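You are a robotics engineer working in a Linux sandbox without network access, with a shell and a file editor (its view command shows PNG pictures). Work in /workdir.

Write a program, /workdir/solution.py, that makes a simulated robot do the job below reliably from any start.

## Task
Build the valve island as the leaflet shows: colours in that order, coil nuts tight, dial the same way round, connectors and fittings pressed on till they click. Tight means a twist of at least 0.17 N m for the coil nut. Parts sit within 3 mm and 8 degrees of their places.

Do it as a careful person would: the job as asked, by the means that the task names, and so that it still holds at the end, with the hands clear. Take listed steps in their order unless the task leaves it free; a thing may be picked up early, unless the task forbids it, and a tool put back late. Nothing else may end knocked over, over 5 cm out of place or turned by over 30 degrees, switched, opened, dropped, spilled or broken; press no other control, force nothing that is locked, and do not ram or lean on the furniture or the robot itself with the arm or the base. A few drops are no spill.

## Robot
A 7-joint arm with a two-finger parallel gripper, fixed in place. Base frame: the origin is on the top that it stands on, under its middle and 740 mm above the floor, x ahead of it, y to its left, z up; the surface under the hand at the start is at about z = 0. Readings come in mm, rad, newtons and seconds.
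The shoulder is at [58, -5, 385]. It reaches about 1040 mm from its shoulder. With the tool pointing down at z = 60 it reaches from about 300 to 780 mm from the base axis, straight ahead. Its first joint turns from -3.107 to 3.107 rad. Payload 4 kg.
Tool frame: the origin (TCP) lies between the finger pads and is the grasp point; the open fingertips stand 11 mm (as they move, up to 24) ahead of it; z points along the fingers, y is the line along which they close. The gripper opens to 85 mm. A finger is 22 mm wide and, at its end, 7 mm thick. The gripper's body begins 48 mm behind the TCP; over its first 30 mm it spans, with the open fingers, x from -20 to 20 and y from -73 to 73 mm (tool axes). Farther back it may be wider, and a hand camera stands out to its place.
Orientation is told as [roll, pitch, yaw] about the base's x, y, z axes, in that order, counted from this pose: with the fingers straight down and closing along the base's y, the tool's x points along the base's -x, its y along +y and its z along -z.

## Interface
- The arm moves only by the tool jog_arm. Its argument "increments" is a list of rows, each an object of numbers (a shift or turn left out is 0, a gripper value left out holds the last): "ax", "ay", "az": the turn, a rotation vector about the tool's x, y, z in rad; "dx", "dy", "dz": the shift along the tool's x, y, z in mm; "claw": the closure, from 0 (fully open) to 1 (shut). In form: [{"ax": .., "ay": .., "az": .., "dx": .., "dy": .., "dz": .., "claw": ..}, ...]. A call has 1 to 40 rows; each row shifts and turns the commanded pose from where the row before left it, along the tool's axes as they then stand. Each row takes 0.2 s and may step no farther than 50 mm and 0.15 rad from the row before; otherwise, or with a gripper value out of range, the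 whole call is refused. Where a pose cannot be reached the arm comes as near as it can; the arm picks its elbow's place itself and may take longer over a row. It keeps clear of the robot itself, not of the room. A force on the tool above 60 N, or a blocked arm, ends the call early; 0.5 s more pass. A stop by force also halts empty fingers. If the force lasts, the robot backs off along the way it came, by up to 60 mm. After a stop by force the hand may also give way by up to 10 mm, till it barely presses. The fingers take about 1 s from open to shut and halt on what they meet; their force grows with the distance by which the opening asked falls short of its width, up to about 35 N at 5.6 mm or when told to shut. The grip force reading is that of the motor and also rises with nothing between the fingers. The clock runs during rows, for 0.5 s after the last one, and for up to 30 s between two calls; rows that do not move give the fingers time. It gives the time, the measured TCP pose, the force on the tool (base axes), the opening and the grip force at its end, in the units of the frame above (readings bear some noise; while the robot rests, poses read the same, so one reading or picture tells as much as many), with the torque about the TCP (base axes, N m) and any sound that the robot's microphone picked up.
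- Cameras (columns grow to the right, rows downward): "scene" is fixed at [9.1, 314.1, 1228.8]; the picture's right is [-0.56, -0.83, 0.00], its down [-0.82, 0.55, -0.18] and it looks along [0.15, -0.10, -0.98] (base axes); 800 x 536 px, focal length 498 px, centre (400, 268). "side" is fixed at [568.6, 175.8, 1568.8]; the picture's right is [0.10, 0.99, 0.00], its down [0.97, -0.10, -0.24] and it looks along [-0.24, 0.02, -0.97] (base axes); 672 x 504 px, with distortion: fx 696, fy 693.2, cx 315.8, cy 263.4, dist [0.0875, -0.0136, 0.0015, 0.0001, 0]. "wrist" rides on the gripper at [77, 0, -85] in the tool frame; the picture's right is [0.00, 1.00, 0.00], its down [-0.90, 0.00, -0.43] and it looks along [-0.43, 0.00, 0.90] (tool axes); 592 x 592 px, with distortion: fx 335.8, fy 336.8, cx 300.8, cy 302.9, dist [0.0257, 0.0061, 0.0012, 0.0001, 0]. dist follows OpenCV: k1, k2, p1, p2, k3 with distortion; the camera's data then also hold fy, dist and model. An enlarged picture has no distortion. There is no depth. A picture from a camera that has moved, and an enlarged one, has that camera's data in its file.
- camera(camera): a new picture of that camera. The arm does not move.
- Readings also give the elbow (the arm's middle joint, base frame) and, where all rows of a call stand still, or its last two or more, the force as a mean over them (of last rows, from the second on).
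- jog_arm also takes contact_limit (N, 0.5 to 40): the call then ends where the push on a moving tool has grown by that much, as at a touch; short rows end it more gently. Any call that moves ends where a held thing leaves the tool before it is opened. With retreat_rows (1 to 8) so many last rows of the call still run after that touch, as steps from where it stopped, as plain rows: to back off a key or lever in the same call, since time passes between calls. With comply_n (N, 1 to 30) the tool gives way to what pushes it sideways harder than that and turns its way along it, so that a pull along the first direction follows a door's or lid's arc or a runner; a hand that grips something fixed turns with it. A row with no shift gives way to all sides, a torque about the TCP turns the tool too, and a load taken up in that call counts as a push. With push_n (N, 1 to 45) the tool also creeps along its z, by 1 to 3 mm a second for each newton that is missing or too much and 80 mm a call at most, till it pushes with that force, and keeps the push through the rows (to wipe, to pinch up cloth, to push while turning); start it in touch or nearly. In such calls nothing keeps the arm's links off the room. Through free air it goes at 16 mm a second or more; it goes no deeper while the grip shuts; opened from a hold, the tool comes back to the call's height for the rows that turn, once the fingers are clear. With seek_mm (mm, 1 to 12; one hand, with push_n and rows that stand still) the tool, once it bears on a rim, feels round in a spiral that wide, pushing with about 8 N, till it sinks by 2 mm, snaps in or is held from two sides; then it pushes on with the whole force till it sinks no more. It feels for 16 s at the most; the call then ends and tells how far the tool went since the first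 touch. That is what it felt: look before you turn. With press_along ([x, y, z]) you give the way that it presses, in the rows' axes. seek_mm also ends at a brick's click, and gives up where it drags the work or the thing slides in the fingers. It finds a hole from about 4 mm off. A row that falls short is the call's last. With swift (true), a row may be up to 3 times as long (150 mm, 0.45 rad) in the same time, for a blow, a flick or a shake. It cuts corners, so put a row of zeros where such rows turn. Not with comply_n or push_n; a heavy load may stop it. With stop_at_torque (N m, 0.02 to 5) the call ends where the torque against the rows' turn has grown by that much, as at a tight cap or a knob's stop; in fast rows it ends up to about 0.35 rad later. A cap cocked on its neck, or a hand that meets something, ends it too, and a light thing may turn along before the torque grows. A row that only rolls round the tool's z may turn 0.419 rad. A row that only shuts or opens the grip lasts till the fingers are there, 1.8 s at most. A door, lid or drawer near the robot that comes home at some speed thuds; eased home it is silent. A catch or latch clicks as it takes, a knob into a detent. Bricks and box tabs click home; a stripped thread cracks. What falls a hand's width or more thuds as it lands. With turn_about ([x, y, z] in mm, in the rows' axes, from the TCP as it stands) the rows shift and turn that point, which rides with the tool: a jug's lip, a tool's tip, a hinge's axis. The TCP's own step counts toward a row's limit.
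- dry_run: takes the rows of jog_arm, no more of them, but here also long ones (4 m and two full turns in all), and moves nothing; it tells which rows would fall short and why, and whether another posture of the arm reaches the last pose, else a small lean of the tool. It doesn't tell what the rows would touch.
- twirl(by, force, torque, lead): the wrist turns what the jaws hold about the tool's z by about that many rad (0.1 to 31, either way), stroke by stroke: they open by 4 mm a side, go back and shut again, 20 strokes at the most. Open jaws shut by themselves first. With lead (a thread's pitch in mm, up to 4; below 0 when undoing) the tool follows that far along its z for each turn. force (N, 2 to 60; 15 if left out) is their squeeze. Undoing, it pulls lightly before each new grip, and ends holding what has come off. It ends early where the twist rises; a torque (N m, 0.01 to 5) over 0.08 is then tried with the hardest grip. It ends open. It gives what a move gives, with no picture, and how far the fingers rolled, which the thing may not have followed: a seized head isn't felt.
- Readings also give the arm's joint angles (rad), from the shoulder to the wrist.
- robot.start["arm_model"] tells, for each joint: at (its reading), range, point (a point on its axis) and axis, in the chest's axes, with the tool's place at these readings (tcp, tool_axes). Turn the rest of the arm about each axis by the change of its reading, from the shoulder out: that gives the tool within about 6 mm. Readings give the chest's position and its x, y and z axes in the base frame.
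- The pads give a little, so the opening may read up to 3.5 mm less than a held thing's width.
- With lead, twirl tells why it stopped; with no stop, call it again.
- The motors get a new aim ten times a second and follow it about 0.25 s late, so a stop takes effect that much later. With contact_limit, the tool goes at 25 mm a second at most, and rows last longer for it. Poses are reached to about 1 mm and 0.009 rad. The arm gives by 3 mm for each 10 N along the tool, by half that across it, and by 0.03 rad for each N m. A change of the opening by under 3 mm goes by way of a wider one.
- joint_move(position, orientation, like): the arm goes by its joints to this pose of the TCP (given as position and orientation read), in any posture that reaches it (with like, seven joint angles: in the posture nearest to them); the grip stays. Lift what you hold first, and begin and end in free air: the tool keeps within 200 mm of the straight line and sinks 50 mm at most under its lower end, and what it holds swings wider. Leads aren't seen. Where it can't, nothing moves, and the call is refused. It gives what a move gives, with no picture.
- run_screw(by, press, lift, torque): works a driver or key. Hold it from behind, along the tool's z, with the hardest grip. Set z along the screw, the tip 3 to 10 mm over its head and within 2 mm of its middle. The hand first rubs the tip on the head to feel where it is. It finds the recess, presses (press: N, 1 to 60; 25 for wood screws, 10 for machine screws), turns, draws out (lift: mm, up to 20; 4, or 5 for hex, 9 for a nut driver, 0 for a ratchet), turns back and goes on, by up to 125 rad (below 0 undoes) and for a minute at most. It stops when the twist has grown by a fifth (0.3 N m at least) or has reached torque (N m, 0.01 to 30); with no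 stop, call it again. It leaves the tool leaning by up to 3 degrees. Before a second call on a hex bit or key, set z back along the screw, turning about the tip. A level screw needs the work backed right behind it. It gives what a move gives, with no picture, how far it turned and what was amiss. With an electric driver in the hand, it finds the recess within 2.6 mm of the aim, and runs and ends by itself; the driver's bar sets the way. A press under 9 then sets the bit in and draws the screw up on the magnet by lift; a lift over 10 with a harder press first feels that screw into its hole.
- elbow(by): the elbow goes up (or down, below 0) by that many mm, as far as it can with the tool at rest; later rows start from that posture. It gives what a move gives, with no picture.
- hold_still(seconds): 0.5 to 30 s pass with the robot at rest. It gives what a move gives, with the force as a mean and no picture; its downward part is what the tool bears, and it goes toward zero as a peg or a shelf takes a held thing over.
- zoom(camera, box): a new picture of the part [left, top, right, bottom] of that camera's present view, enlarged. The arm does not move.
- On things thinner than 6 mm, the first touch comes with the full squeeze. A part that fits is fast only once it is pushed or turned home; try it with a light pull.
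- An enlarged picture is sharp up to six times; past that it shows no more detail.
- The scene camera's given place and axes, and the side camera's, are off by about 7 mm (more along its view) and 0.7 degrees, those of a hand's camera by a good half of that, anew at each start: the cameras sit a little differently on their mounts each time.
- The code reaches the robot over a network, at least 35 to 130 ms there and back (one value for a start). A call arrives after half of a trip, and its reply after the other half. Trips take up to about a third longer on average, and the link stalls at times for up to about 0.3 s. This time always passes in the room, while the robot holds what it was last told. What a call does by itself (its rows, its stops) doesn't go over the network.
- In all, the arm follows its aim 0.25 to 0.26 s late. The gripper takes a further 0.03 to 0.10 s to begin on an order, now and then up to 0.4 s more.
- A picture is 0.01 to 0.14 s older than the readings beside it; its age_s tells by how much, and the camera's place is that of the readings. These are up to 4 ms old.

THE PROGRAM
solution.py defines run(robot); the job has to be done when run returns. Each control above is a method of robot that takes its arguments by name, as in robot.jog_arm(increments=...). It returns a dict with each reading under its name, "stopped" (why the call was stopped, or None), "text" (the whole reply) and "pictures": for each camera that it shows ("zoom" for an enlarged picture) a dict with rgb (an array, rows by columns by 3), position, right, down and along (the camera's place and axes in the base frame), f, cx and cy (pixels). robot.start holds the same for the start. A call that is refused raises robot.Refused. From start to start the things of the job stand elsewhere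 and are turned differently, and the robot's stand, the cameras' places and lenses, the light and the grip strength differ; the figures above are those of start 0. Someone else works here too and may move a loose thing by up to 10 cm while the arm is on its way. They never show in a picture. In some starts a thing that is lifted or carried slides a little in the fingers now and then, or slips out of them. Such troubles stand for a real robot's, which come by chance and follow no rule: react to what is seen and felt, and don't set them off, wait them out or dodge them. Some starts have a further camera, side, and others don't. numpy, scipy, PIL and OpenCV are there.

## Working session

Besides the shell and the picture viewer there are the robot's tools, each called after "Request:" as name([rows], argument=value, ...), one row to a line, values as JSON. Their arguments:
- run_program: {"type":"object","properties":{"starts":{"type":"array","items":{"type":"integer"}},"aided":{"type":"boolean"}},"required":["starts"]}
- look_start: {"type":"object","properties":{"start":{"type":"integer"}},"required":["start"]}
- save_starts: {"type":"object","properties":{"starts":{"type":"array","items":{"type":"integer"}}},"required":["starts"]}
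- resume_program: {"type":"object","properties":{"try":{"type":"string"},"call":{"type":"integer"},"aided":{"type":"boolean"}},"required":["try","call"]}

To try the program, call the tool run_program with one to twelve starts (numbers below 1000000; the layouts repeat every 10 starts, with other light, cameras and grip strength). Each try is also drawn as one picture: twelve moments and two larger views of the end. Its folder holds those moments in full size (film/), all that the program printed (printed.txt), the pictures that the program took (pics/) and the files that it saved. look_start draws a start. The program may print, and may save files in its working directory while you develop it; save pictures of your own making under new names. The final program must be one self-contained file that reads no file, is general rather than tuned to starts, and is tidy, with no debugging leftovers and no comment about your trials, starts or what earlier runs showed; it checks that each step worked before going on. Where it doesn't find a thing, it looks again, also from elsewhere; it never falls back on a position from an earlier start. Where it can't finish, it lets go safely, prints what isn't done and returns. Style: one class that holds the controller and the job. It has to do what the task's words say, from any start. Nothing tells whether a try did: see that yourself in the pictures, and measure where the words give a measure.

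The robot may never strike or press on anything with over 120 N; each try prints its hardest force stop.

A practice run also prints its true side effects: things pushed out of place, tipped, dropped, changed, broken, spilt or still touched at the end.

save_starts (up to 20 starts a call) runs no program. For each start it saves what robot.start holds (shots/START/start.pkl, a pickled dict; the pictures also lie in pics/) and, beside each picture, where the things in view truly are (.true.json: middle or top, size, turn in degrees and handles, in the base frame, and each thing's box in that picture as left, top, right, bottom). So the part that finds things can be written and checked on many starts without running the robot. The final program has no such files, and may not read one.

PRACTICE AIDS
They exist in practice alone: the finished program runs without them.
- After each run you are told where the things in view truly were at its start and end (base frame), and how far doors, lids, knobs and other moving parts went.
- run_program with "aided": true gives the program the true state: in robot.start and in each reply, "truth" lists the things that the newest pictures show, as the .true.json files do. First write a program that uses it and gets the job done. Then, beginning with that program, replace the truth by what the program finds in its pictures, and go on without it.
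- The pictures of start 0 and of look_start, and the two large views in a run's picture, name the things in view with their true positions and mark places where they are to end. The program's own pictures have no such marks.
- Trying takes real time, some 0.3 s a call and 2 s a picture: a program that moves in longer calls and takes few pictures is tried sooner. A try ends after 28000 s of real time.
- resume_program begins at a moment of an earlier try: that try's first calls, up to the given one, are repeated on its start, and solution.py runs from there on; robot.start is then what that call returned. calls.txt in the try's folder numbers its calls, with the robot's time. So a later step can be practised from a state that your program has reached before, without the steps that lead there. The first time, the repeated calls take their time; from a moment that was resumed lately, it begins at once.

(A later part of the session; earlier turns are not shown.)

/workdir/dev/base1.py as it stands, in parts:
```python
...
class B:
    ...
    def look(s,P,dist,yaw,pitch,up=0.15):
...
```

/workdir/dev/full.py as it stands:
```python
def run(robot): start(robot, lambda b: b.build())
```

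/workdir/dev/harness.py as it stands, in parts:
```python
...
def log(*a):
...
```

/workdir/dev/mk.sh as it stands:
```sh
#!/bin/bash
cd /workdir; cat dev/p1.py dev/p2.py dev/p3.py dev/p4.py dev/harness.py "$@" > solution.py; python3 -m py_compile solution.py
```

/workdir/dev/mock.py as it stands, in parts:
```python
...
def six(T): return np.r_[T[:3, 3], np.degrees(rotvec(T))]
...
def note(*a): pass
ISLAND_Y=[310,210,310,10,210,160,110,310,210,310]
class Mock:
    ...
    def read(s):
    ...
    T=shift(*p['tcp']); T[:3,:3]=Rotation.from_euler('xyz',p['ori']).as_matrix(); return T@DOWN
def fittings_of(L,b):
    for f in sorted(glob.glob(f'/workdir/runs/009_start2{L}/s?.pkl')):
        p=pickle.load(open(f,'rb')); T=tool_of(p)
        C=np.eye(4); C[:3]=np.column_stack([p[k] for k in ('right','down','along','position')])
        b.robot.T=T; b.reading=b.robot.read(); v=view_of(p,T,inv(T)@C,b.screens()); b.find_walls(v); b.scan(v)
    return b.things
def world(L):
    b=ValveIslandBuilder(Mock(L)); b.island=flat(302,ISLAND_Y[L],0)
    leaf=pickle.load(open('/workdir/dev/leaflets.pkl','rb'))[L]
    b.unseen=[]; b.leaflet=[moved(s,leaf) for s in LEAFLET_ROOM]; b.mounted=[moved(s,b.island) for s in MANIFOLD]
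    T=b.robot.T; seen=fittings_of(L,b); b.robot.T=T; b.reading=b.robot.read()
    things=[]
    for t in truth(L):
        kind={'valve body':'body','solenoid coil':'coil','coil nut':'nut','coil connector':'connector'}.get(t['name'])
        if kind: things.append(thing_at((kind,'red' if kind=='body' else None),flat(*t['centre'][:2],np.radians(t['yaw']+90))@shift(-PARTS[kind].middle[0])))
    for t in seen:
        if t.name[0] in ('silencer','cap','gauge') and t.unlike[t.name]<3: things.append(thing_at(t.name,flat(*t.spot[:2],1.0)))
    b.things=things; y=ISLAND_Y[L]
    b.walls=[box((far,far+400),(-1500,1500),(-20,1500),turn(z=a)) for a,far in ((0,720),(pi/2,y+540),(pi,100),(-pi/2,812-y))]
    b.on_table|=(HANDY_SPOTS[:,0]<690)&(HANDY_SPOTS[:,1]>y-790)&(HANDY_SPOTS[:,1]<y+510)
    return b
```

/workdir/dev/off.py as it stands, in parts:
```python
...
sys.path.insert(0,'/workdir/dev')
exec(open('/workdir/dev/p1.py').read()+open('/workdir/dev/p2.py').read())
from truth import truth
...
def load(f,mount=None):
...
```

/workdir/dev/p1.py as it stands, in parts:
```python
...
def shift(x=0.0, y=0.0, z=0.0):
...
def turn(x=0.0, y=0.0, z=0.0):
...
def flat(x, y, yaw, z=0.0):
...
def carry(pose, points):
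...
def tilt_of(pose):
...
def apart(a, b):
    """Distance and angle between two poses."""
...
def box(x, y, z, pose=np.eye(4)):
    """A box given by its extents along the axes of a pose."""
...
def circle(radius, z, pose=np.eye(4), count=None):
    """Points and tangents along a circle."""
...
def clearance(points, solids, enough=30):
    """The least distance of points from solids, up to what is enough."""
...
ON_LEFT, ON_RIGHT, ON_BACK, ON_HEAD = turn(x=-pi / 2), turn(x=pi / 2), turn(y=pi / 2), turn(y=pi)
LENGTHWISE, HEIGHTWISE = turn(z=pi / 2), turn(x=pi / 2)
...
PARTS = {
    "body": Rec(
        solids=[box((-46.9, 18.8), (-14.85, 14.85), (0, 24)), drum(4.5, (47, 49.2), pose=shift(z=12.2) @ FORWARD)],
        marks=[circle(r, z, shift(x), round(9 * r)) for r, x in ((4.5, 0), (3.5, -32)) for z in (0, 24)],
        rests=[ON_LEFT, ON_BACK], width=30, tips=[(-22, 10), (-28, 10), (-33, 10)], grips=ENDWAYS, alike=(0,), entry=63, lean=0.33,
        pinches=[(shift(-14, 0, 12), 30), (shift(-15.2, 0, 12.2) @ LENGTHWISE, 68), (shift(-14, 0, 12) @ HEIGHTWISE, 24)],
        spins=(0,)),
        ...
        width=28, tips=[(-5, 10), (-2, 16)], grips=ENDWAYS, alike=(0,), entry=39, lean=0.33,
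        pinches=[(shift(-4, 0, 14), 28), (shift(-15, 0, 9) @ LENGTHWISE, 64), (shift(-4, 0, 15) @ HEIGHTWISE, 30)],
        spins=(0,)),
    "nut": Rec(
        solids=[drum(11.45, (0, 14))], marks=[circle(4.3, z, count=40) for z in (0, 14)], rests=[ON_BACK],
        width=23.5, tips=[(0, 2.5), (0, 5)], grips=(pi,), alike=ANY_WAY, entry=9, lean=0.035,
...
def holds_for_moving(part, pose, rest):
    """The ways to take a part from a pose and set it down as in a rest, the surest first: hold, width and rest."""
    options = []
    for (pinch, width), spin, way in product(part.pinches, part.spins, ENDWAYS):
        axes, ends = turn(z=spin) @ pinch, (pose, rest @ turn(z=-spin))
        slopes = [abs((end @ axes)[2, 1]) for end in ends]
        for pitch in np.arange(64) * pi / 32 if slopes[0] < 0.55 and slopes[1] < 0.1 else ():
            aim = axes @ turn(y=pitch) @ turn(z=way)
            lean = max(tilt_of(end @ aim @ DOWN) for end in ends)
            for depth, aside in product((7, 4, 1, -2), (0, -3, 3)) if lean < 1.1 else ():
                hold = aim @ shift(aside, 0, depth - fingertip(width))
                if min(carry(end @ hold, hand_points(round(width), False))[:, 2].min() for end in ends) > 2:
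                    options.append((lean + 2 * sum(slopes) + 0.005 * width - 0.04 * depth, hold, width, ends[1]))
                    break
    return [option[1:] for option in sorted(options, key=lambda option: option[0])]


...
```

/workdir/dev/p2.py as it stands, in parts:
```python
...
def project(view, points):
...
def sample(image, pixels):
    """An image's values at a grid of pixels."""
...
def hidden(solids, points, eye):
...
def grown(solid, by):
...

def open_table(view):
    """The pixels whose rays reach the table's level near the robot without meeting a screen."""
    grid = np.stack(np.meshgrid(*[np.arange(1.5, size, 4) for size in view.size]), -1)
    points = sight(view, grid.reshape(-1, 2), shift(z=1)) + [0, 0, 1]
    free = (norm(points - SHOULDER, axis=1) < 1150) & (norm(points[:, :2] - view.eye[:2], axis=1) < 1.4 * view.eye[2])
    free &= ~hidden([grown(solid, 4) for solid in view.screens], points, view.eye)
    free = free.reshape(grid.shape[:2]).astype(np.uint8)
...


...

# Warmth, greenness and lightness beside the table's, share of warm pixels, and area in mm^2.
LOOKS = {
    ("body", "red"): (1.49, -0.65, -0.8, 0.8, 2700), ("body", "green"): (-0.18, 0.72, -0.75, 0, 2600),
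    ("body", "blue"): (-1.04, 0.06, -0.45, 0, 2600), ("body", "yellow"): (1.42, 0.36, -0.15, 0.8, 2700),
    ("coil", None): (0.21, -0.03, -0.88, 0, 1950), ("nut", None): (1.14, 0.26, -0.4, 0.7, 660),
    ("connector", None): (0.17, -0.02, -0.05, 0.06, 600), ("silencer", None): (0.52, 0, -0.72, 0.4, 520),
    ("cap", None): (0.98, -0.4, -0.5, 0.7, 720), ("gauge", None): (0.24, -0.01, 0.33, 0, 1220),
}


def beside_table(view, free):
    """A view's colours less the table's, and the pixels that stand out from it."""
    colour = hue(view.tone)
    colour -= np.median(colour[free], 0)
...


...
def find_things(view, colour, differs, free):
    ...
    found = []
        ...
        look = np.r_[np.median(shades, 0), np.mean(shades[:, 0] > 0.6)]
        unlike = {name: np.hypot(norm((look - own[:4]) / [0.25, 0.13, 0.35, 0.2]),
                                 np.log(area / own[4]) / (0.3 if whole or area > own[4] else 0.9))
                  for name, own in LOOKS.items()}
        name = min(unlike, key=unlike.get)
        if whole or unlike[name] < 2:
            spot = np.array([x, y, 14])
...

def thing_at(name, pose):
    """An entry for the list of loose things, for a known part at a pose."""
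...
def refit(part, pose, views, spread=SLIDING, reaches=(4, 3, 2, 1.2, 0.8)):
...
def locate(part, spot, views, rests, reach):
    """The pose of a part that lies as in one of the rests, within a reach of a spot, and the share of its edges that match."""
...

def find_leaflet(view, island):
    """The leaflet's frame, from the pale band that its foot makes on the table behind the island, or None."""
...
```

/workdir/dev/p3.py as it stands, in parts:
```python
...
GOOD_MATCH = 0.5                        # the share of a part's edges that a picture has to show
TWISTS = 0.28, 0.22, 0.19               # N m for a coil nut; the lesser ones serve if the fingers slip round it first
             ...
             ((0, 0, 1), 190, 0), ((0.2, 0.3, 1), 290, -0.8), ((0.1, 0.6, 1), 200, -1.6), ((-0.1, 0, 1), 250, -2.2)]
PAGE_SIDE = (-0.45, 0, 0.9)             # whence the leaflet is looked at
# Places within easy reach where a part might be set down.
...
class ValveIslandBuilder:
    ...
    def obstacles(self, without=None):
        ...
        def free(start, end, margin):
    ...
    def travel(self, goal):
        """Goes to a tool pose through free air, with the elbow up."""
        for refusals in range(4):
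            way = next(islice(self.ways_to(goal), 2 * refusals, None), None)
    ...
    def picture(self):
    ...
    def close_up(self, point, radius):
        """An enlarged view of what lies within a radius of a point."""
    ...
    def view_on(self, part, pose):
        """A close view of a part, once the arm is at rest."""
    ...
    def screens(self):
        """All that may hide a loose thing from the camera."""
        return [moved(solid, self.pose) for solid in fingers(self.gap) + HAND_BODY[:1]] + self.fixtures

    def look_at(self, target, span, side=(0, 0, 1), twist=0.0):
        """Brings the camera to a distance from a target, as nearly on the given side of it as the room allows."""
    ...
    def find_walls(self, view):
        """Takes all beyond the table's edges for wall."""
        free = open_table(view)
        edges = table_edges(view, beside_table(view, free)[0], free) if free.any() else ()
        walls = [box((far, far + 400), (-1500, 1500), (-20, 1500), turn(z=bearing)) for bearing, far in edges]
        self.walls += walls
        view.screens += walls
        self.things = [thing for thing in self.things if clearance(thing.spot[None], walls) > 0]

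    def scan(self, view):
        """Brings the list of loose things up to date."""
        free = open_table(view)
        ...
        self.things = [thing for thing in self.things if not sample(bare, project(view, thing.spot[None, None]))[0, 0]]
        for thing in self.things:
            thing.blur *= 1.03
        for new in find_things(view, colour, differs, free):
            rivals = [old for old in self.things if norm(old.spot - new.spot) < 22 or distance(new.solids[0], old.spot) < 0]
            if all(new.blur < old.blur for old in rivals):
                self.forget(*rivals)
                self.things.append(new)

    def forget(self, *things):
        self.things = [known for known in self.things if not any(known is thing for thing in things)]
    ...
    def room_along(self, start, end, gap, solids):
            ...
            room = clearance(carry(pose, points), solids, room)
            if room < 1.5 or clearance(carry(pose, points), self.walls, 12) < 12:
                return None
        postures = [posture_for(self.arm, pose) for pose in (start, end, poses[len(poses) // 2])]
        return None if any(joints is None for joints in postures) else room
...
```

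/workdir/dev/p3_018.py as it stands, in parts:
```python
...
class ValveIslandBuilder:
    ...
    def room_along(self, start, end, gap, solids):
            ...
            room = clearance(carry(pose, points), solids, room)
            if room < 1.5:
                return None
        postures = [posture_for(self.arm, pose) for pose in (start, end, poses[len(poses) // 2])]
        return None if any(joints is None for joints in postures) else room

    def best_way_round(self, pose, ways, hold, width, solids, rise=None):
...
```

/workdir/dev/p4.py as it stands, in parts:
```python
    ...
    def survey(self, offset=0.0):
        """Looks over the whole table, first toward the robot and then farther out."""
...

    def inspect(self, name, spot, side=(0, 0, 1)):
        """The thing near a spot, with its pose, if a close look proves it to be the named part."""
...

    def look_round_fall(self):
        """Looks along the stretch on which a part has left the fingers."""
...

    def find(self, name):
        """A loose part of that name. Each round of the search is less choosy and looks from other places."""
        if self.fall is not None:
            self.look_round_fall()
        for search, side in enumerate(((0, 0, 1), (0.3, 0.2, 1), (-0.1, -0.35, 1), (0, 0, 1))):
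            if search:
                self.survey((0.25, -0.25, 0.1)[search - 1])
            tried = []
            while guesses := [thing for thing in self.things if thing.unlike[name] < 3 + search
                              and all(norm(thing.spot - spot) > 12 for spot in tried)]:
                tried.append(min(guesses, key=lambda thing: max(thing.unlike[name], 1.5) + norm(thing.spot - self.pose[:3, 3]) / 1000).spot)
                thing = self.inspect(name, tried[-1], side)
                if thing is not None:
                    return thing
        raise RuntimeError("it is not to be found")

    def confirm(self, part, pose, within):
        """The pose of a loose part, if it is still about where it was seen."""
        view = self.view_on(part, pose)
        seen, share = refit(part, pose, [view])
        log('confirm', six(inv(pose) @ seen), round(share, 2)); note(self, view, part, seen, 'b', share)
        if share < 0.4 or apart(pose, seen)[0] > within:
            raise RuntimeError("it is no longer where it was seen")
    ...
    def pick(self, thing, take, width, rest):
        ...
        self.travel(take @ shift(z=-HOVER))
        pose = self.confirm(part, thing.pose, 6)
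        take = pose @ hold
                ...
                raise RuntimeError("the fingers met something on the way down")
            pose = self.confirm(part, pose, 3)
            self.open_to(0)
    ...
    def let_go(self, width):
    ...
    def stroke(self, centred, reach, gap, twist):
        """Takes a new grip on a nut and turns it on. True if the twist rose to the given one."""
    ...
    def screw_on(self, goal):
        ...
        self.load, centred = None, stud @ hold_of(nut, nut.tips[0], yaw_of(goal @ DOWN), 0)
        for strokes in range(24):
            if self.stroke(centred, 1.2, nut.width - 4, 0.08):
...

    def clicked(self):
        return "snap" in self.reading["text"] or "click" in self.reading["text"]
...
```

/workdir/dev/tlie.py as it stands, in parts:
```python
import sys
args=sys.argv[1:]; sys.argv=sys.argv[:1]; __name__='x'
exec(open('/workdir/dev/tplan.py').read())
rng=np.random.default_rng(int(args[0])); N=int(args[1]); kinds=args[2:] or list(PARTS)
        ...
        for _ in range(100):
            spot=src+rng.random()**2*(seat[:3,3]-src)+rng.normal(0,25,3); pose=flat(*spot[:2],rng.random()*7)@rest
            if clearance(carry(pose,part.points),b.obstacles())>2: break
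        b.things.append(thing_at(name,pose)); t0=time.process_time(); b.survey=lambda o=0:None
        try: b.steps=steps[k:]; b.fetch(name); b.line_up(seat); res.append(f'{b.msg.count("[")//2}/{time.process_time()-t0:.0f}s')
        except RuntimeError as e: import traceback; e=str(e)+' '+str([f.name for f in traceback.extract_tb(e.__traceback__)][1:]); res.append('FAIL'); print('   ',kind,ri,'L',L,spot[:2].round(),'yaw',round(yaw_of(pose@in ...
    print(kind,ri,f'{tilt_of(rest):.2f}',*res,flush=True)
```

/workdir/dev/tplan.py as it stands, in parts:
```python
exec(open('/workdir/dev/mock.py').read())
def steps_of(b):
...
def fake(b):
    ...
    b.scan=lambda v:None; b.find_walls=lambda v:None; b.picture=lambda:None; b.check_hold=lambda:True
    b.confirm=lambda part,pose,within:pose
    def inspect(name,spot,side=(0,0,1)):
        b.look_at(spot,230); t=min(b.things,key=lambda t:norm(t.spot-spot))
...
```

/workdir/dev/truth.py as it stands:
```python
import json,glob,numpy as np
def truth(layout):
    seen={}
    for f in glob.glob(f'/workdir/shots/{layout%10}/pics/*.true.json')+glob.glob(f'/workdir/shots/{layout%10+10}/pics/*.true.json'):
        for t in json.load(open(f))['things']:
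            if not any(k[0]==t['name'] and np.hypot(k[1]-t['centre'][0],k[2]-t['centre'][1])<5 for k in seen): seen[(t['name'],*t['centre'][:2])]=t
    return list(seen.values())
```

```bash
cd /workdir; python3 - <<'E'
s=open('dev/p1.py').read()
s=s.replace("for z in (0, 14)], rests=[ON_BACK],","for z in (0, 14)], rests=[ON_BACK, ON_HEAD],")
s=s.replace("pinches=[(shift(-14, 0, 12), 30), (shift(-15.2, 0, 12.2) @ LENGTHWISE, 68), (shift(-14, 0, 12) @ HEIGHTWISE, 24)],",
 "pinches=[(shift(-15.2, 0, 12.2) @ LENGTHWISE, 68), *[(shift(x, 0, 12) @ axes, width) for x in (-14, 5, -33)\n                                                             for axes, width in ((np.eye(4), 30), (HEIGHTWISE, 24))]],")
s=s.replace("pinches=[(shift(-4, 0, 14), 28), (shift(-15, 0, 9) @ LENGTHWISE, 64),","pinches=[(shift(-4, 0, 14), 28), (shift(-30, 0, 8), 28), (shift(-15, 0, 9) @ LENGTHWISE, 64),")
s=s.replace("options.append((lean + 2 * sum(slopes) + 0.005 * width - 0.04 * depth, hold, width, ends[1]))","off_middle = norm(pinch[:3, 3] - part.middle)\n                    options.append((lean + 2 * sum(slopes) + 0.005 * width + 0.02 * off_middle - 0.04 * depth, hold, width, ends[1]))")
open('dev/p1.py','w').write(s)

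s=open('dev/p2.py').read()
a=s.index("LOOKS = {"); b=s.index("def beside_table")
s=s[:a]+'''LOOKS = {
    ("body", "red"): [(1.49, -0.65, -0.8, 0.8, 2700)], ("body", "green"): [(-0.18, 0.72, -0.75, 0, 2600)],
    ("body", "blue"): [(-1.04, 0.06, -0.45, 0, 2600)], ("body", "yellow"): [(1.42, 0.36, -0.15, 0.8, 2700)],
    ("coil", None): [(0.21, -0.03, -0.88, 0, 1950)], ("nut", None): [(1.14, 0.26, -0.4, 0.7, 660)],
    ("connector", None): [(0.17, -0.02, -0.05, 0.06, 600)], ("silencer", None): [(0.52, 0, -0.72, 0.4, 520)],
    ("cap", None): [(0.98, -0.4, -0.5, 0.7, 720)],
    ("gauge", None): [(0.24, -0.01, 0.33, 0, 1220), (0.2, 0, -0.88, 0.21, 1060), (0.55, 0.04, -0.77, 0.5, 1100)],
}


'''+s[b:]
s=s.replace("# Warmth, greenness and lightness beside the table's, share of warm pixels, and area in mm^2.","# Warmth, greenness and lightness beside the table's, share of warm pixels, and area in mm^2, for each side that differs.")
s=s.replace('''        unlike = {name: np.hypot(norm((look - own[:4]) / [0.25, 0.13, 0.35, 0.2]),
                                 np.log(area / own[4]) / (0.3 if whole or area > own[4] else 0.9))
                  for name, own in LOOKS.items()}
        name = min(unlike, key=unlike.get)
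''','''        unlike = {name: min(np.hypot(norm((look - own[:4]) / [0.25, 0.13, 0.35, 0.2]),
                                     np.log(area / own[4]) / (0.3 if whole or area > own[4] else 0.9)) for own in sides)
                  for name, sides in LOOKS.items()}
        name = min(unlike, key=unlike.get)
''')
s=s.replace('''def find_leaflet(view, island):''','''def ribs_on_top(pose, view):
    """A nut's pose, turned over if need be so that its ribbed face is its top."""
    near, far = sorted((pose, pose @ shift(z=14) @ ON_HEAD), key=lambda own: norm(carry(own, (0, 0, 14)) - view.eye))
    rings = np.array([circle(radius, 14, near, 144)[0] for radius in (7, 8, 9, 10)])
    ripples = np.abs(np.fft.rfft(sample(view.tone, project(view, rings)).mean((0, 2)))) / 72
    return near if ripples[20:29].max() > 0.018 else far


def find_leaflet(view, island):''')
open('dev/p2.py','w').write(s)

s=open('dev/p3.py').read()
s=s.replace("for refusals in range(4):","for refusals in range(6):")
s=s.replace('''        """Takes all beyond the table's edges for wall."""''','''        """Takes all that is more than a finger's thickness beyond the table's edges for wall."""''')
s=s.replace("box((far, far + 400), (-1500, 1500)","box((far + 7, far + 400), (-1500, 1500)")
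s=s.replace("        view.screens += walls\n","        view.screens += [grown(wall, 7) for wall in walls]\n")
s=s.replace("HAND_BODY[:1]] + self.fixtures","HAND_BODY[:1]] + self.fixtures + [grown(wall, 7) for wall in self.walls]")
s=s.replace('''            if room < 1.5 or clearance(carry(pose, points), self.walls, 12) < 12:
                return None
''','''            if room < 1.5:
                return None
        if clearance(carry(end, points), self.walls, 12) < 12:
            return None
''')
s=s.replace('''    def scan(self, view):
        """Brings the list of loose things up to date."""''','''    def scan(self, view, known=None):
        """Brings the list of loose things up to date. A known thing is set apart from any that touches it."""''')
s=s.replace('''        for thing in self.things:
            thing.blur *= 1.03
''','''        for thing in self.things:
            thing.blur *= 1.03
        if known is not None:
            corners = project(view, np.vstack([solid.corners for solid in known.solids])).round().astype(np.int32)
            free &= cv2.polylines(np.ones(free.shape, np.uint8), [cv2.convexHull(corners)], True, 0, 3) > 0
''')
open('dev/p3.py','w').write(s)
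E
grep -n "screens" dev/p*[0-9].py | grep -v _0 | cut -c1-170
```

```text
dev/p2.py:9:def view_of(picture, tool, mount, screens=()):
dev/p2.py:18:               tool=tool, pose=pose, back=inv(pose), eye=pose[:3, 3], screens=screens)
dev/p2.py:75:    free &= ~hidden([grown(solid, 4) for solid in view.screens], points, view.eye)
dev/p2.py:205:    shown = framed(view, project(view, placed)) & ~hidden(part.solids, points, eye) & ~hidden(view.screens, placed, view.eye)
dev/p3.py:171:        return view_of(self.robot.camera(camera="wrist")["pictures"]["wrist"], self.pose, self.mount, self.screens())
dev/p3.py:182:        return view_of(reply["pictures"]["zoom"], self.pose, self.mount, self.screens())
dev/p3.py:189:    def screens(self):
dev/p3.py:219:        view.screens += [grown(wall, 7) for wall in walls]
dev/p4.py:20:            view.screens = [solid for solid in view.screens if not any(solid is own for own in self.leaflet)]
```

```bash
cd /workdir; python3 - <<'E'
s=open('dev/p2.py').read()
s=s.replace('''def open_table(view):
    """The pixels whose rays reach the table's level near the robot without meeting a screen."""''','''def open_table(view, walls=()):
    """The pixels whose rays reach the table's level near the robot, short of the walls and without meeting a screen."""''')
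s=s.replace("hidden([grown(solid, 4) for solid in view.screens], points, view.eye)","hidden([grown(solid, 4) for solid in view.screens] + [grown(wall, 11) for wall in walls], points, view.eye)")
open('dev/p2.py','w').write(s)
s=open('dev/p3.py').read()
s=s.replace(" + self.fixtures + [grown(wall, 7) for wall in self.walls]"," + self.fixtures")
s=s.replace("        view.screens += [grown(wall, 7) for wall in walls]\n","")
s=s.replace("        free = open_table(view)\n","        free = open_table(view, self.walls)\n")
s=s.replace("free &= cv2.polylines(np.ones(free.shape, np.uint8), [cv2.convexHull(corners)], True, 0, 3) > 0","differs = cv2.polylines(differs.astype(np.uint8), [cv2.convexHull(corners)], True, 0, 2) > 0")
s=s.replace("if clearance(thing.spot[None], walls) > 0]","if clearance(thing.spot[None], walls) > 7]")
s=s.replace('''    def forget(self, *things):''','''    def thing_near(self, name, spot, within):
        """Of the things near a spot, the one that is most like the named part, or None."""
        near = [thing for thing in self.things if norm(thing.spot - spot) < within]
        return min(near, key=lambda thing: thing.unlike[name], default=None)

    def forget(self, *things):''')
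open('dev/p3.py','w').write(s)

s=open('dev/p4.py').read()
a=s.index("    def inspect(self"); b=s.index("    def look_round_fall")
s=s[:a]+'''    def pose_of(self, name, thing):
        """The pose of a thing if it has the named part's shape, or None. One that may have fallen is also seen from aside."""
        part, extent = PARTS[name[0]], thing.solids[0].half[:2].max()
        views, reach = [self.close_up(thing.spot, max(part.radius, extent) + 14)], np.clip(extent - 7, 8, 36)
        pose, share = locate(part, thing.spot, views, part.rests if name in self.fallen else part.rests[:1], reach)
        log('located', name, six(pose), round(share, 2), round(thing.unlike[name], 1)); note(self, views[0], part, pose, 'a', share, thing)
        if share < GOOD_MATCH or name in self.fallen:
            spot, lying = carry(pose, part.middle), abs(pose[2, 2]) < 0.7
            sides = [turn(z=way)[:3, :3] @ pose[:3, 2 if lying else 1] * (1, 1, 0) + (0, 0, 1.1) for way in (0, pi, 0.6, pi - 0.6)]
            side = max(sides, key=lambda side: clearance(spot + np.outer((70, 120, 170), side), self.fixtures, 100))
            self.look_at(spot, 200, side, self.reading["joint angles"][6])
            views.append(self.close_up(thing.spot, max(part.radius, extent) + 14))
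            pose, share = locate(part, thing.spot, views, part.rests, reach)
            if part is PARTS["nut"]:
                pose = ribs_on_top(pose, views[1 if lying else 0])
            log('lying', six(pose), round(tilt_of(pose), 2), round(share, 2)); note(self, views[1], part, pose, 'e', share, thing)
        return pose if share > GOOD_MATCH else None

    def inspect(self, name, spot, side=(0, 0, 1), doubt=6):
        """The thing near a spot, with its pose, if a close look proves it to be the named part."""
        self.look_at(spot, 230, side)
        view = self.picture()
        self.scan(view)
        seen = self.thing_near(name, spot, 30)
        pose = self.pose_of(name, seen) if seen is not None and seen.unlike[name] < doubt else None
        if pose is None:
            return None
        proven = thing_at(name, pose)
        self.forget(seen)
        self.scan(view, proven)
        alone = self.thing_near(name, proven.spot, 12)
        log('alone', alone and (alone.name, round(alone.unlike[name], 1)))
        if min(seen.unlike[name], (alone or seen).unlike[name]) > 3.5:
            return None
        self.forget(alone)
        self.things.append(proven)
        return proven

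'''+s[b:]
a=s.index("    def find(self"); b=s.index("    def confirm(")
s=s[:a]+'''    def find(self, name):
        """A loose part of that name. Each round of the search is less choosy and looks from other places."""
        if self.fall is not None:
            self.look_round_fall()
        for offset, side, doubt in SEARCHES:
            if offset is not None:
                self.survey(offset)
            tried = []
            while guesses := [thing for thing in self.things if 2 * thing.unlike[name] - thing.unlike[thing.name] < doubt
                              and all(norm(thing.spot - spot) > 12 for spot in tried)]:
                tried.append(min(guesses, key=lambda thing: max(thing.unlike[name], 1.5) + norm(thing.spot - self.pose[:3, 3]) / 1000).spot)
                thing = self.inspect(name, tried[-1], side, doubt + 3)
                if thing is not None:
                    return thing
        raise RuntimeError("it is not to be found")

'''+s[b:]
s=s.replace('''    def confirm(self, part, pose, within):
        """The pose of a loose part, if it is still about where it was seen."""
        view = self.view_on(part, pose)
        seen, share = refit(part, pose, [view])''','''    def confirm(self, part, pose, within, turned):
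        """The pose of a loose part, if it is still about where it was seen."""
        view = self.view_on(part, pose)
        seen, share = refit(part, pose, [view], (5, 5, 0, 0, 0, turned))''')
s=s.replace("if share < 0.4 or apart(pose, seen)[0] > within:","if share < 0.4 or norm(carry(seen, part.middle) - carry(pose, part.middle)) > within:")
s=s.replace("self.confirm(part, thing.pose, 6)","self.confirm(part, thing.pose, 6, 0.1)").replace("self.confirm(part, pose, 3)","self.confirm(part, pose, 3, 0.003)")
a=s.index("        for strokes in range(24):"); b=s.index("    def clicked(self)")
s=s[:a]+'''        for strokes in range(28):
            if self.stroke(centred, 1.2, nut.width - 4, 0.08) and any(self.stroke(centred, 0.6, 0, twist) for twist in TWISTS):
                log('strokes', strokes)
                return True
        self.let_go(nut.width)
        raise RuntimeError("it does not come tight")

'''+s[b:]
open('dev/p4.py','w').write(s)
s=open('dev/p3.py').read()
s=s.replace('''PAGE_SIDE = ''','''# Each round of a search: the turn of its survey, the side from which things are inspected, and how unlike they may look.
SEARCHES = [(None, (0, 0, 1), 3), (0.25, (0.3, 0.2, 1), 4.5), (-0.25, (-0.1, -0.35, 1), 7), (0.1, (0, 0, 1), 13)]
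PAGE_SIDE = ''')
open('dev/p3.py','w').write(s)
s=open('dev/tplan.py').read()
s=s.replace("lambda part,pose,within:pose","lambda part,pose,within,t:pose").replace("def inspect(name,spot,side=(0,0,1)):","def inspect(name,spot,side=(0,0,1),d=6):")
open('dev/tplan.py','w').write(s)
E
dev/mk.sh dev/full.py
(timeout 550 python3 dev/tloc.py 6 8 a 018_start4{0,2,3,5,7,9} > /tmp/a.txt 2>&1 & timeout 550 python3 dev/tloc.py 14 20 e 023_start4{1,4,5,6,7,8} > /tmp/b.txt 2>&1; wait); cat /tmp/a.txt /tmp/b.txt
```

```text
0 of 134 cpu each 0.35
023_start45 0563e gauge was 0.64 now 0.52 d 9.1 ang 0.02 tilt 1.57>1.57
023_start45 0854e gauge was 0.60 now 0.50 d 9.1 ang 0.03 tilt 1.57>1.57
2 of 84 cpu each 2.59
```

```bash
cd /workdir; python3 - <<'E'
s=open('dev/p2.py').read()
s=s.replace('''def ribs_on_top(pose, view):
    """A nut's pose, turned over if need be so that its ribbed face is its top."""
''','''def ribs_on_top(pose, views):
    """A nut's pose, turned over if need be so that its ribbed face is its top."""
    view = max(views, key=lambda view: abs(pose[:3, 2] @ view.pose[:3, 2]))
''')
open('dev/p2.py','w').write(s)
s=open('dev/p4.py').read()
s=s.replace("ribs_on_top(pose, views[1 if lying else 0])","ribs_on_top(pose, views)")
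s=s.replace('''            spot, lying = carry(pose, part.middle), abs(pose[2, 2]) < 0.7
            sides = [turn(z=way)[:3, :3] @ pose[:3, 2 if lying else 1] * (1, 1, 0) + (0, 0, 1.1) for way in (0, pi, 0.6, pi - 0.6)]''','''            spot, across = carry(pose, part.middle), pose[:3, 2 if abs(pose[2, 2]) < 0.7 else 1] * (1, 1, 0)
            sides = [carry(turn(z=way), across) + (0, 0, 1.1) for way in (0, pi, 0.6, pi - 0.6)]''')
open('dev/p4.py','w').write(s)
s=open('dev/mock.py').read()
s=s.replace("box((far,far+400)","box((far+7,far+400)").replace("def fittings_of(L,b):\n","def fittings_of(L,b):\n    import os\n    if os.path.exists(f'/tmp/seen{L}.pkl'):\n        t,b.on_table=pickle.load(open(f'/tmp/seen{L}.pkl','rb')); return t\n").replace("    return b.things\ndef world","    pickle.dump((b.things,b.on_table),open(f'/tmp/seen{L}.pkl','wb')); return b.things\ndef world")
open('dev/mock.py','w').write(s)
s=open('dev/tlie.py').read()
s=s.replace("; pose=flat(*spot[:2],rng.random()*7)@rest\n","; pose=flat(*spot[:2],rng.random()*7)@rest\n            if os.environ.get('WALL'):\n                y=ISLAND_Y[L]; side=np.sign(src[1]-y+100); edge=y+540 if side>0 else y-812; pose=shift(0,edge+side*15-side*(side*carry(pose,part.points)[:,1]).max())@pose\n                if clearance(carry(pose,part.points),[o for o in b.obstacles() if not any(o is w for w in b.walls)])>2: break\n").replace("import sys","import sys,os").replace("'L',L,spot[:2].round()","'L',L,pose[:2,3].round()")
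open('dev/tlie.py','w').write(s)
E
(timeout 500 python3 dev/tlie.py 11 8 nut body coil > /tmp/a.txt 2>&1 & WALL=1 timeout 500 python3 dev/tlie.py 12 5 nut body cap silencer gauge > /tmp/b.txt 2>&1; wait); cat /tmp/a.txt /tmp/b.txt | cut -c1-200
```

```text
nut 0 0.00 1/1s 1/1s 1/1s 2/2s 2/3s 2/2s 1/1s 1/1s
nut 1 1.57 3/3s 2/2s 3/3s 2/2s 3/3s 3/3s 2/2s 3/3s
nut 2 3.14 3/4s 3/4s 3/3s 3/3s 3/4s 3/5s 3/4s 3/4s
body 0 0.00 1/1s 1/1s 1/1s 1/1s 1/1s 1/1s 1/1s 1/1s
body 1 1.57 2/2s 3/3s 2/2s 3/3s 2/2s 3/2s 3/3s 2/2s
body 2 1.57 2/2s 3/3s 2/2s 2/2s 3/4s 2/2s 2/2s 3/3s
coil 0 0.00 1/1s 2/3s 1/0s 1/0s 2/2s 1/1s 1/1s 1/0s
coil 1 1.57 2/1s 2/2s 2/1s 2/1s 2/1s 3/3s 2/3s 2/2s
coil 2 1.57 2/2s 3/2s 2/1s 2/2s 3/6s 3/2s 2/1s 3/2s
coil 3 1.57 3/3s 2/1s 2/1s 2/1s 3/2s 2/2s 2/1s 3/3s
coil 4 2.77 3/2s 4/3s 3/4s 3/3s 3/2s 3/3s 3/3s 3/2s
coil 5 3.14 3/2s 3/2s 3/2s 3/2s 3/2s 3/3s 3/3s 3/3s
    nut 0 L 6 [ 305. -706.] yaw 1.61 room -8  the hand cannot get at it ['fetch', 'move_aside']
    nut 0 L 9 [ 420. -506.] yaw -2.49 room -8  the hand cannot get at it ['fetch', 'move_aside']
    nut 0 L 4 [ 361. -606.] yaw 0.21 room -8  the hand cannot get at it ['fetch', 'move_aside']
    nut 0 L 2 [ 467. -506.] yaw -0.12 room -8  the hand cannot get at it ['fetch', 'move_aside']
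    nut 0 L 3 [ 310. -806.] yaw 1.54 room -8  the hand cannot get at it ['fetch', 'move_aside']
nut 0 0.00 FAIL FAIL FAIL FAIL FAIL
    nut 1 L 9 [ 295. -499.] yaw -0.94 room -8  the hand cannot get at it ['fetch', 'move_aside']
    nut 1 L 7 [ 304. -510.] yaw 2.27 room -8  the hand cannot get at it ['fetch', 'move_aside']
    nut 1 L 6 [ 339. -700.] yaw -1.3 room -8  the hand cannot get at it ['fetch', 'move_aside']
    nut 1 L 7 [ 468. -506.] yaw 0.35 room -8  the hand cannot get at it ['fetch', 'move_aside']
    nut 1 L 9 [ 338. -507.] yaw 0.57 room -8  the hand cannot get at it ['fetch', 'move_aside']
nut 1 1.57 FAIL FAIL FAIL FAIL FAIL
    nut 2 L 9 [ 331. -506.] yaw 3.06 room -8  the hand cannot get at it ['fetch', 'move_aside']
    nut 2 L 6 [ 240. -706.] yaw -0.94 room -8  the hand cannot get at it ['fetch', 'move_aside']
    nut 2 L 3 [ 345. -806.] yaw 0.48 room -8  the hand cannot get at it ['fetch', 'move_aside']
    nut 2 L 8 [ 145. -606.] yaw -1.44 room -8  the hand cannot get at it ['fetch', 'move_aside']
    nut 2 L 7 [ 273. -506.] yaw -3.08 room -8  the hand cannot get at it ['fetch', 'move_aside']
nut 2 3.14 FAIL FAIL FAIL FAIL FAIL
    body 0 L 2 [515. 843.] yaw 0.5 room -8  the hand cannot get at it ['fetch', 'move_aside']
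body 0 0.00 2/2s 2/3s FAIL 2/2s 2/2s
    body 1 L 2 [275. 840.] yaw 0.07 room -8  the hand cannot get at it ['fetch', 'move_aside']
    body 1 L 5 [266. 672.] yaw -0.48 room -8  the hand cannot get at it ['fetch', 'move_aside']
    body 1 L 2 [256. 863.] yaw 3.05 room -8  the hand cannot get at it ['fetch', 'move_aside']
body 1 1.57 FAIL FAIL 3/3s 3/3s FAIL
    body 2 L 2 [507. 853.] yaw -2.46 room -8  the hand cannot get at it ['fetch', 'move_aside']
    body 2 L 2 [240. 864.] yaw -1.5 room -8  the hand cannot get at it ['fetch', 'move_aside']
    body 2 L 8 [165. 751.] yaw -0.39 room -8  the hand cannot get at it ['fetch', 'move_aside']
    body 2 L 1 [363. 738.] yaw 1.26 room -8  the hand cannot get at it ['fetch', 'move_aside']
    body 2 L 4 [276. 739.] yaw 0.62 room -8  the hand cannot get at it ['fetch', 'move_aside']
body 2 1.57 FAIL FAIL FAIL FAIL FAIL
    cap 0 L 5 [ 445. -656.] yaw 2.69 room -8  the hand cannot get at it ['fetch', 'move_aside']
    cap 0 L 0 [ 350. -506.] yaw 1.8 room -8  the hand cannot get at it ['fetch', 'move_aside']
    cap 0 L 0 [ 317. -506.] yaw -0.93 room -8  the hand cannot get at it ['fetch', 'move_aside']
    cap 0 L 5 [331. 704.] yaw 3.05 room -8  the hand cannot get at it ['fetch', 'move_aside']
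    cap 0 L 2 [ 261. -506.] yaw 0.04 room -8  the hand cannot get at it ['fetch', 'move_aside']
cap 0 0.00 FAIL FAIL FAIL FAIL FAIL
    cap 1 L 8 [ 232. -611.] yaw 0.89 room -8  the hand cannot get at it ['fetch', 'move_aside']
    cap 1 L 7 [ 590. -494.] yaw -0.64 room -8  the hand cannot get at it ['fetch', 'move_aside']
    cap 1 L 6 [ 274. -711.] yaw 0.88 room -8  the hand cannot get at it ['fetch', 'move_aside']
    cap 1 L 6 [ 262. -716.] yaw 1.56 room -8  the hand cannot get at it ['fetch', 'move_aside']
    cap 1 L 3 [351. 539.] yaw 1.89 room -8  the hand cannot get at it ['fetch', 'move_aside']
cap 1 1.50 FAIL FAIL FAIL FAIL FAIL
    cap 2 L 8 [ 210. -606.] yaw 0.38 room -8  the hand cannot get at it ['fetch', 'move_aside']
    cap 2 L 9 [ 282. -506.] yaw -1.52 room -8  the hand cannot get at it ['fetch', 'move_aside']
    cap 2 L 1 [ 390. -606.] yaw -2.92 room -8  the hand cannot get at it ['fetch', 'move_aside']
    cap 2 L 4 [ 258. -606.] yaw -2.89 room -8  the hand cannot get at it ['fetch', 'move_aside']
    cap 2 L 7 [ 520. -506.] yaw -0.65 room -8  the hand cannot get at it ['fetch', 'move_aside']
cap 2 3.14 FAIL FAIL FAIL FAIL FAIL
    silencer 0 L 6 [ 276. -708.] yaw -0.47 room -8  the hand cannot get at it ['fetch', 'move_aside']
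    silencer 0 L 3 [ 270. -808.] yaw -1.32 room -8  the hand cannot get at it ['fetch', 'move_aside']
    silencer 0 L 6 [ 362. -708.] yaw -1.92 room -8  the hand cannot get at it ['fetch', 'move_aside']
    silencer 0 L 5 [ 363. -658.] yaw -2.13 room -8  the hand cannot get at it ['fetch', 'move_aside']
    silencer 0 L 2 [ 431. -508.] yaw 1.0 room -8  the hand cannot get at it ['fetch', 'move_aside']
silencer 0 0.00 FAIL FAIL FAIL FAIL FAIL
    silencer 1 L 4 [ 222. -586.] yaw -2.19 room -8  the hand cannot get at it ['fetch', 'move_aside']
    silencer 1 L 5 [ 329. -658.] yaw 0.18 room -8  the hand cannot get at it ['fetch', 'move_aside']
    silencer 1 L 0 [ 468. -509.] yaw 0.56 room -8  the hand cannot get at it ['fetch', 'move_aside']
    silencer 1 L 1 [ 307. -611.] yaw 0.89 room -8  the hand cannot get at it ['fetch', 'move_aside']
    silencer 1 L 4 [ 358. -616.] yaw 1.5 room -8  the hand cannot get at it ['fetch', 'move_aside']
silencer 1 1.66 FAIL FAIL FAIL FAIL FAIL
    silencer 2 L 2 [ 342. -508.] yaw -1.18 room -8  the hand cannot get at it ['fetch', 'move_aside']
    silencer 2 L 1 [ 284. -608.] yaw 2.71 room -8  the hand cannot get at it ['fetch', 'move_aside']
    silencer 2 L 2 [ 434. -508.] yaw -0.94 room -8  the hand cannot get at it ['fetch', 'move_aside']
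    silencer 2 L 0 [ 408. -508.] yaw 0.72 room -8  the hand cannot get at it ['fetch', 'move_aside']
    silencer 2 L 0 [ 510. -508.] yaw -1.02 room -8  the hand cannot get at it ['fetch', 'move_aside']
silencer 2 3.14 FAIL FAIL FAIL FAIL FAIL
    gauge 0 L 6 [ 228. -698.] yaw 0.75 room -8  the hand cannot get at it ['fetch', 'move_aside']
    gauge 0 L 7 [ 340. -498.] yaw 0.85 room -8  the hand cannot get at it ['fetch', 'move_aside']
    gauge 0 L 6 [ 301. -698.] yaw -1.47 room -8  the hand cannot get at it ['fetch', 'move_aside']
    gauge 0 L 4 [ 510. -598.] yaw 1.47 room -8  the hand cannot get at it ['fetch', 'move_aside']
    gauge 0 L 2 [ 352. -498.] yaw -0.72 room -8  the hand cannot get at it ['fetch', 'move_aside']
gauge 0 0.00 FAIL FAIL FAIL FAIL FAIL
    gauge 1 L 1 [ 283. -587.] yaw -2.62 room -8  the hand cannot get at it ['fetch', 'move_aside']
    gauge 1 L 2 [ 297. -506.] yaw 0.54 room -8  the hand cannot get at it ['fetch', 'move_aside']
    gauge 1 L 5 [ 285. -659.] yaw 0.96 room -8  the hand cannot get at it ['fetch', 'move_aside']
    gauge 1 L 9 [320. 840.] yaw 0.26 room -8  the hand cannot get at it ['fetch', 'move_aside']
    gauge 1 L 5 [ 232. -654.] yaw 2.75 room -8  the hand cannot get at it ['fetch', 'move_aside']
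gauge 1 1.03 FAIL FAIL FAIL FAIL FAIL
    gauge 2 L 4 [ 491. -582.] yaw -1.05 room -8  the hand cannot get at it ['fetch', 'move_aside']
    gauge 2 L 3 [ 353. -809.] yaw 2.48 room -8  the hand cannot get at it ['fetch', 'move_aside']
    gauge 2 L 4 [ 504. -608.] yaw 0.52 room -8  the hand cannot get at it ['fetch', 'move_aside']
gauge 2 1.57 2/2s 2/3s FAIL FAIL FAIL
gauge 3 3.14 3/5s 3/4s 3/3s 3/3s 3/3s
```

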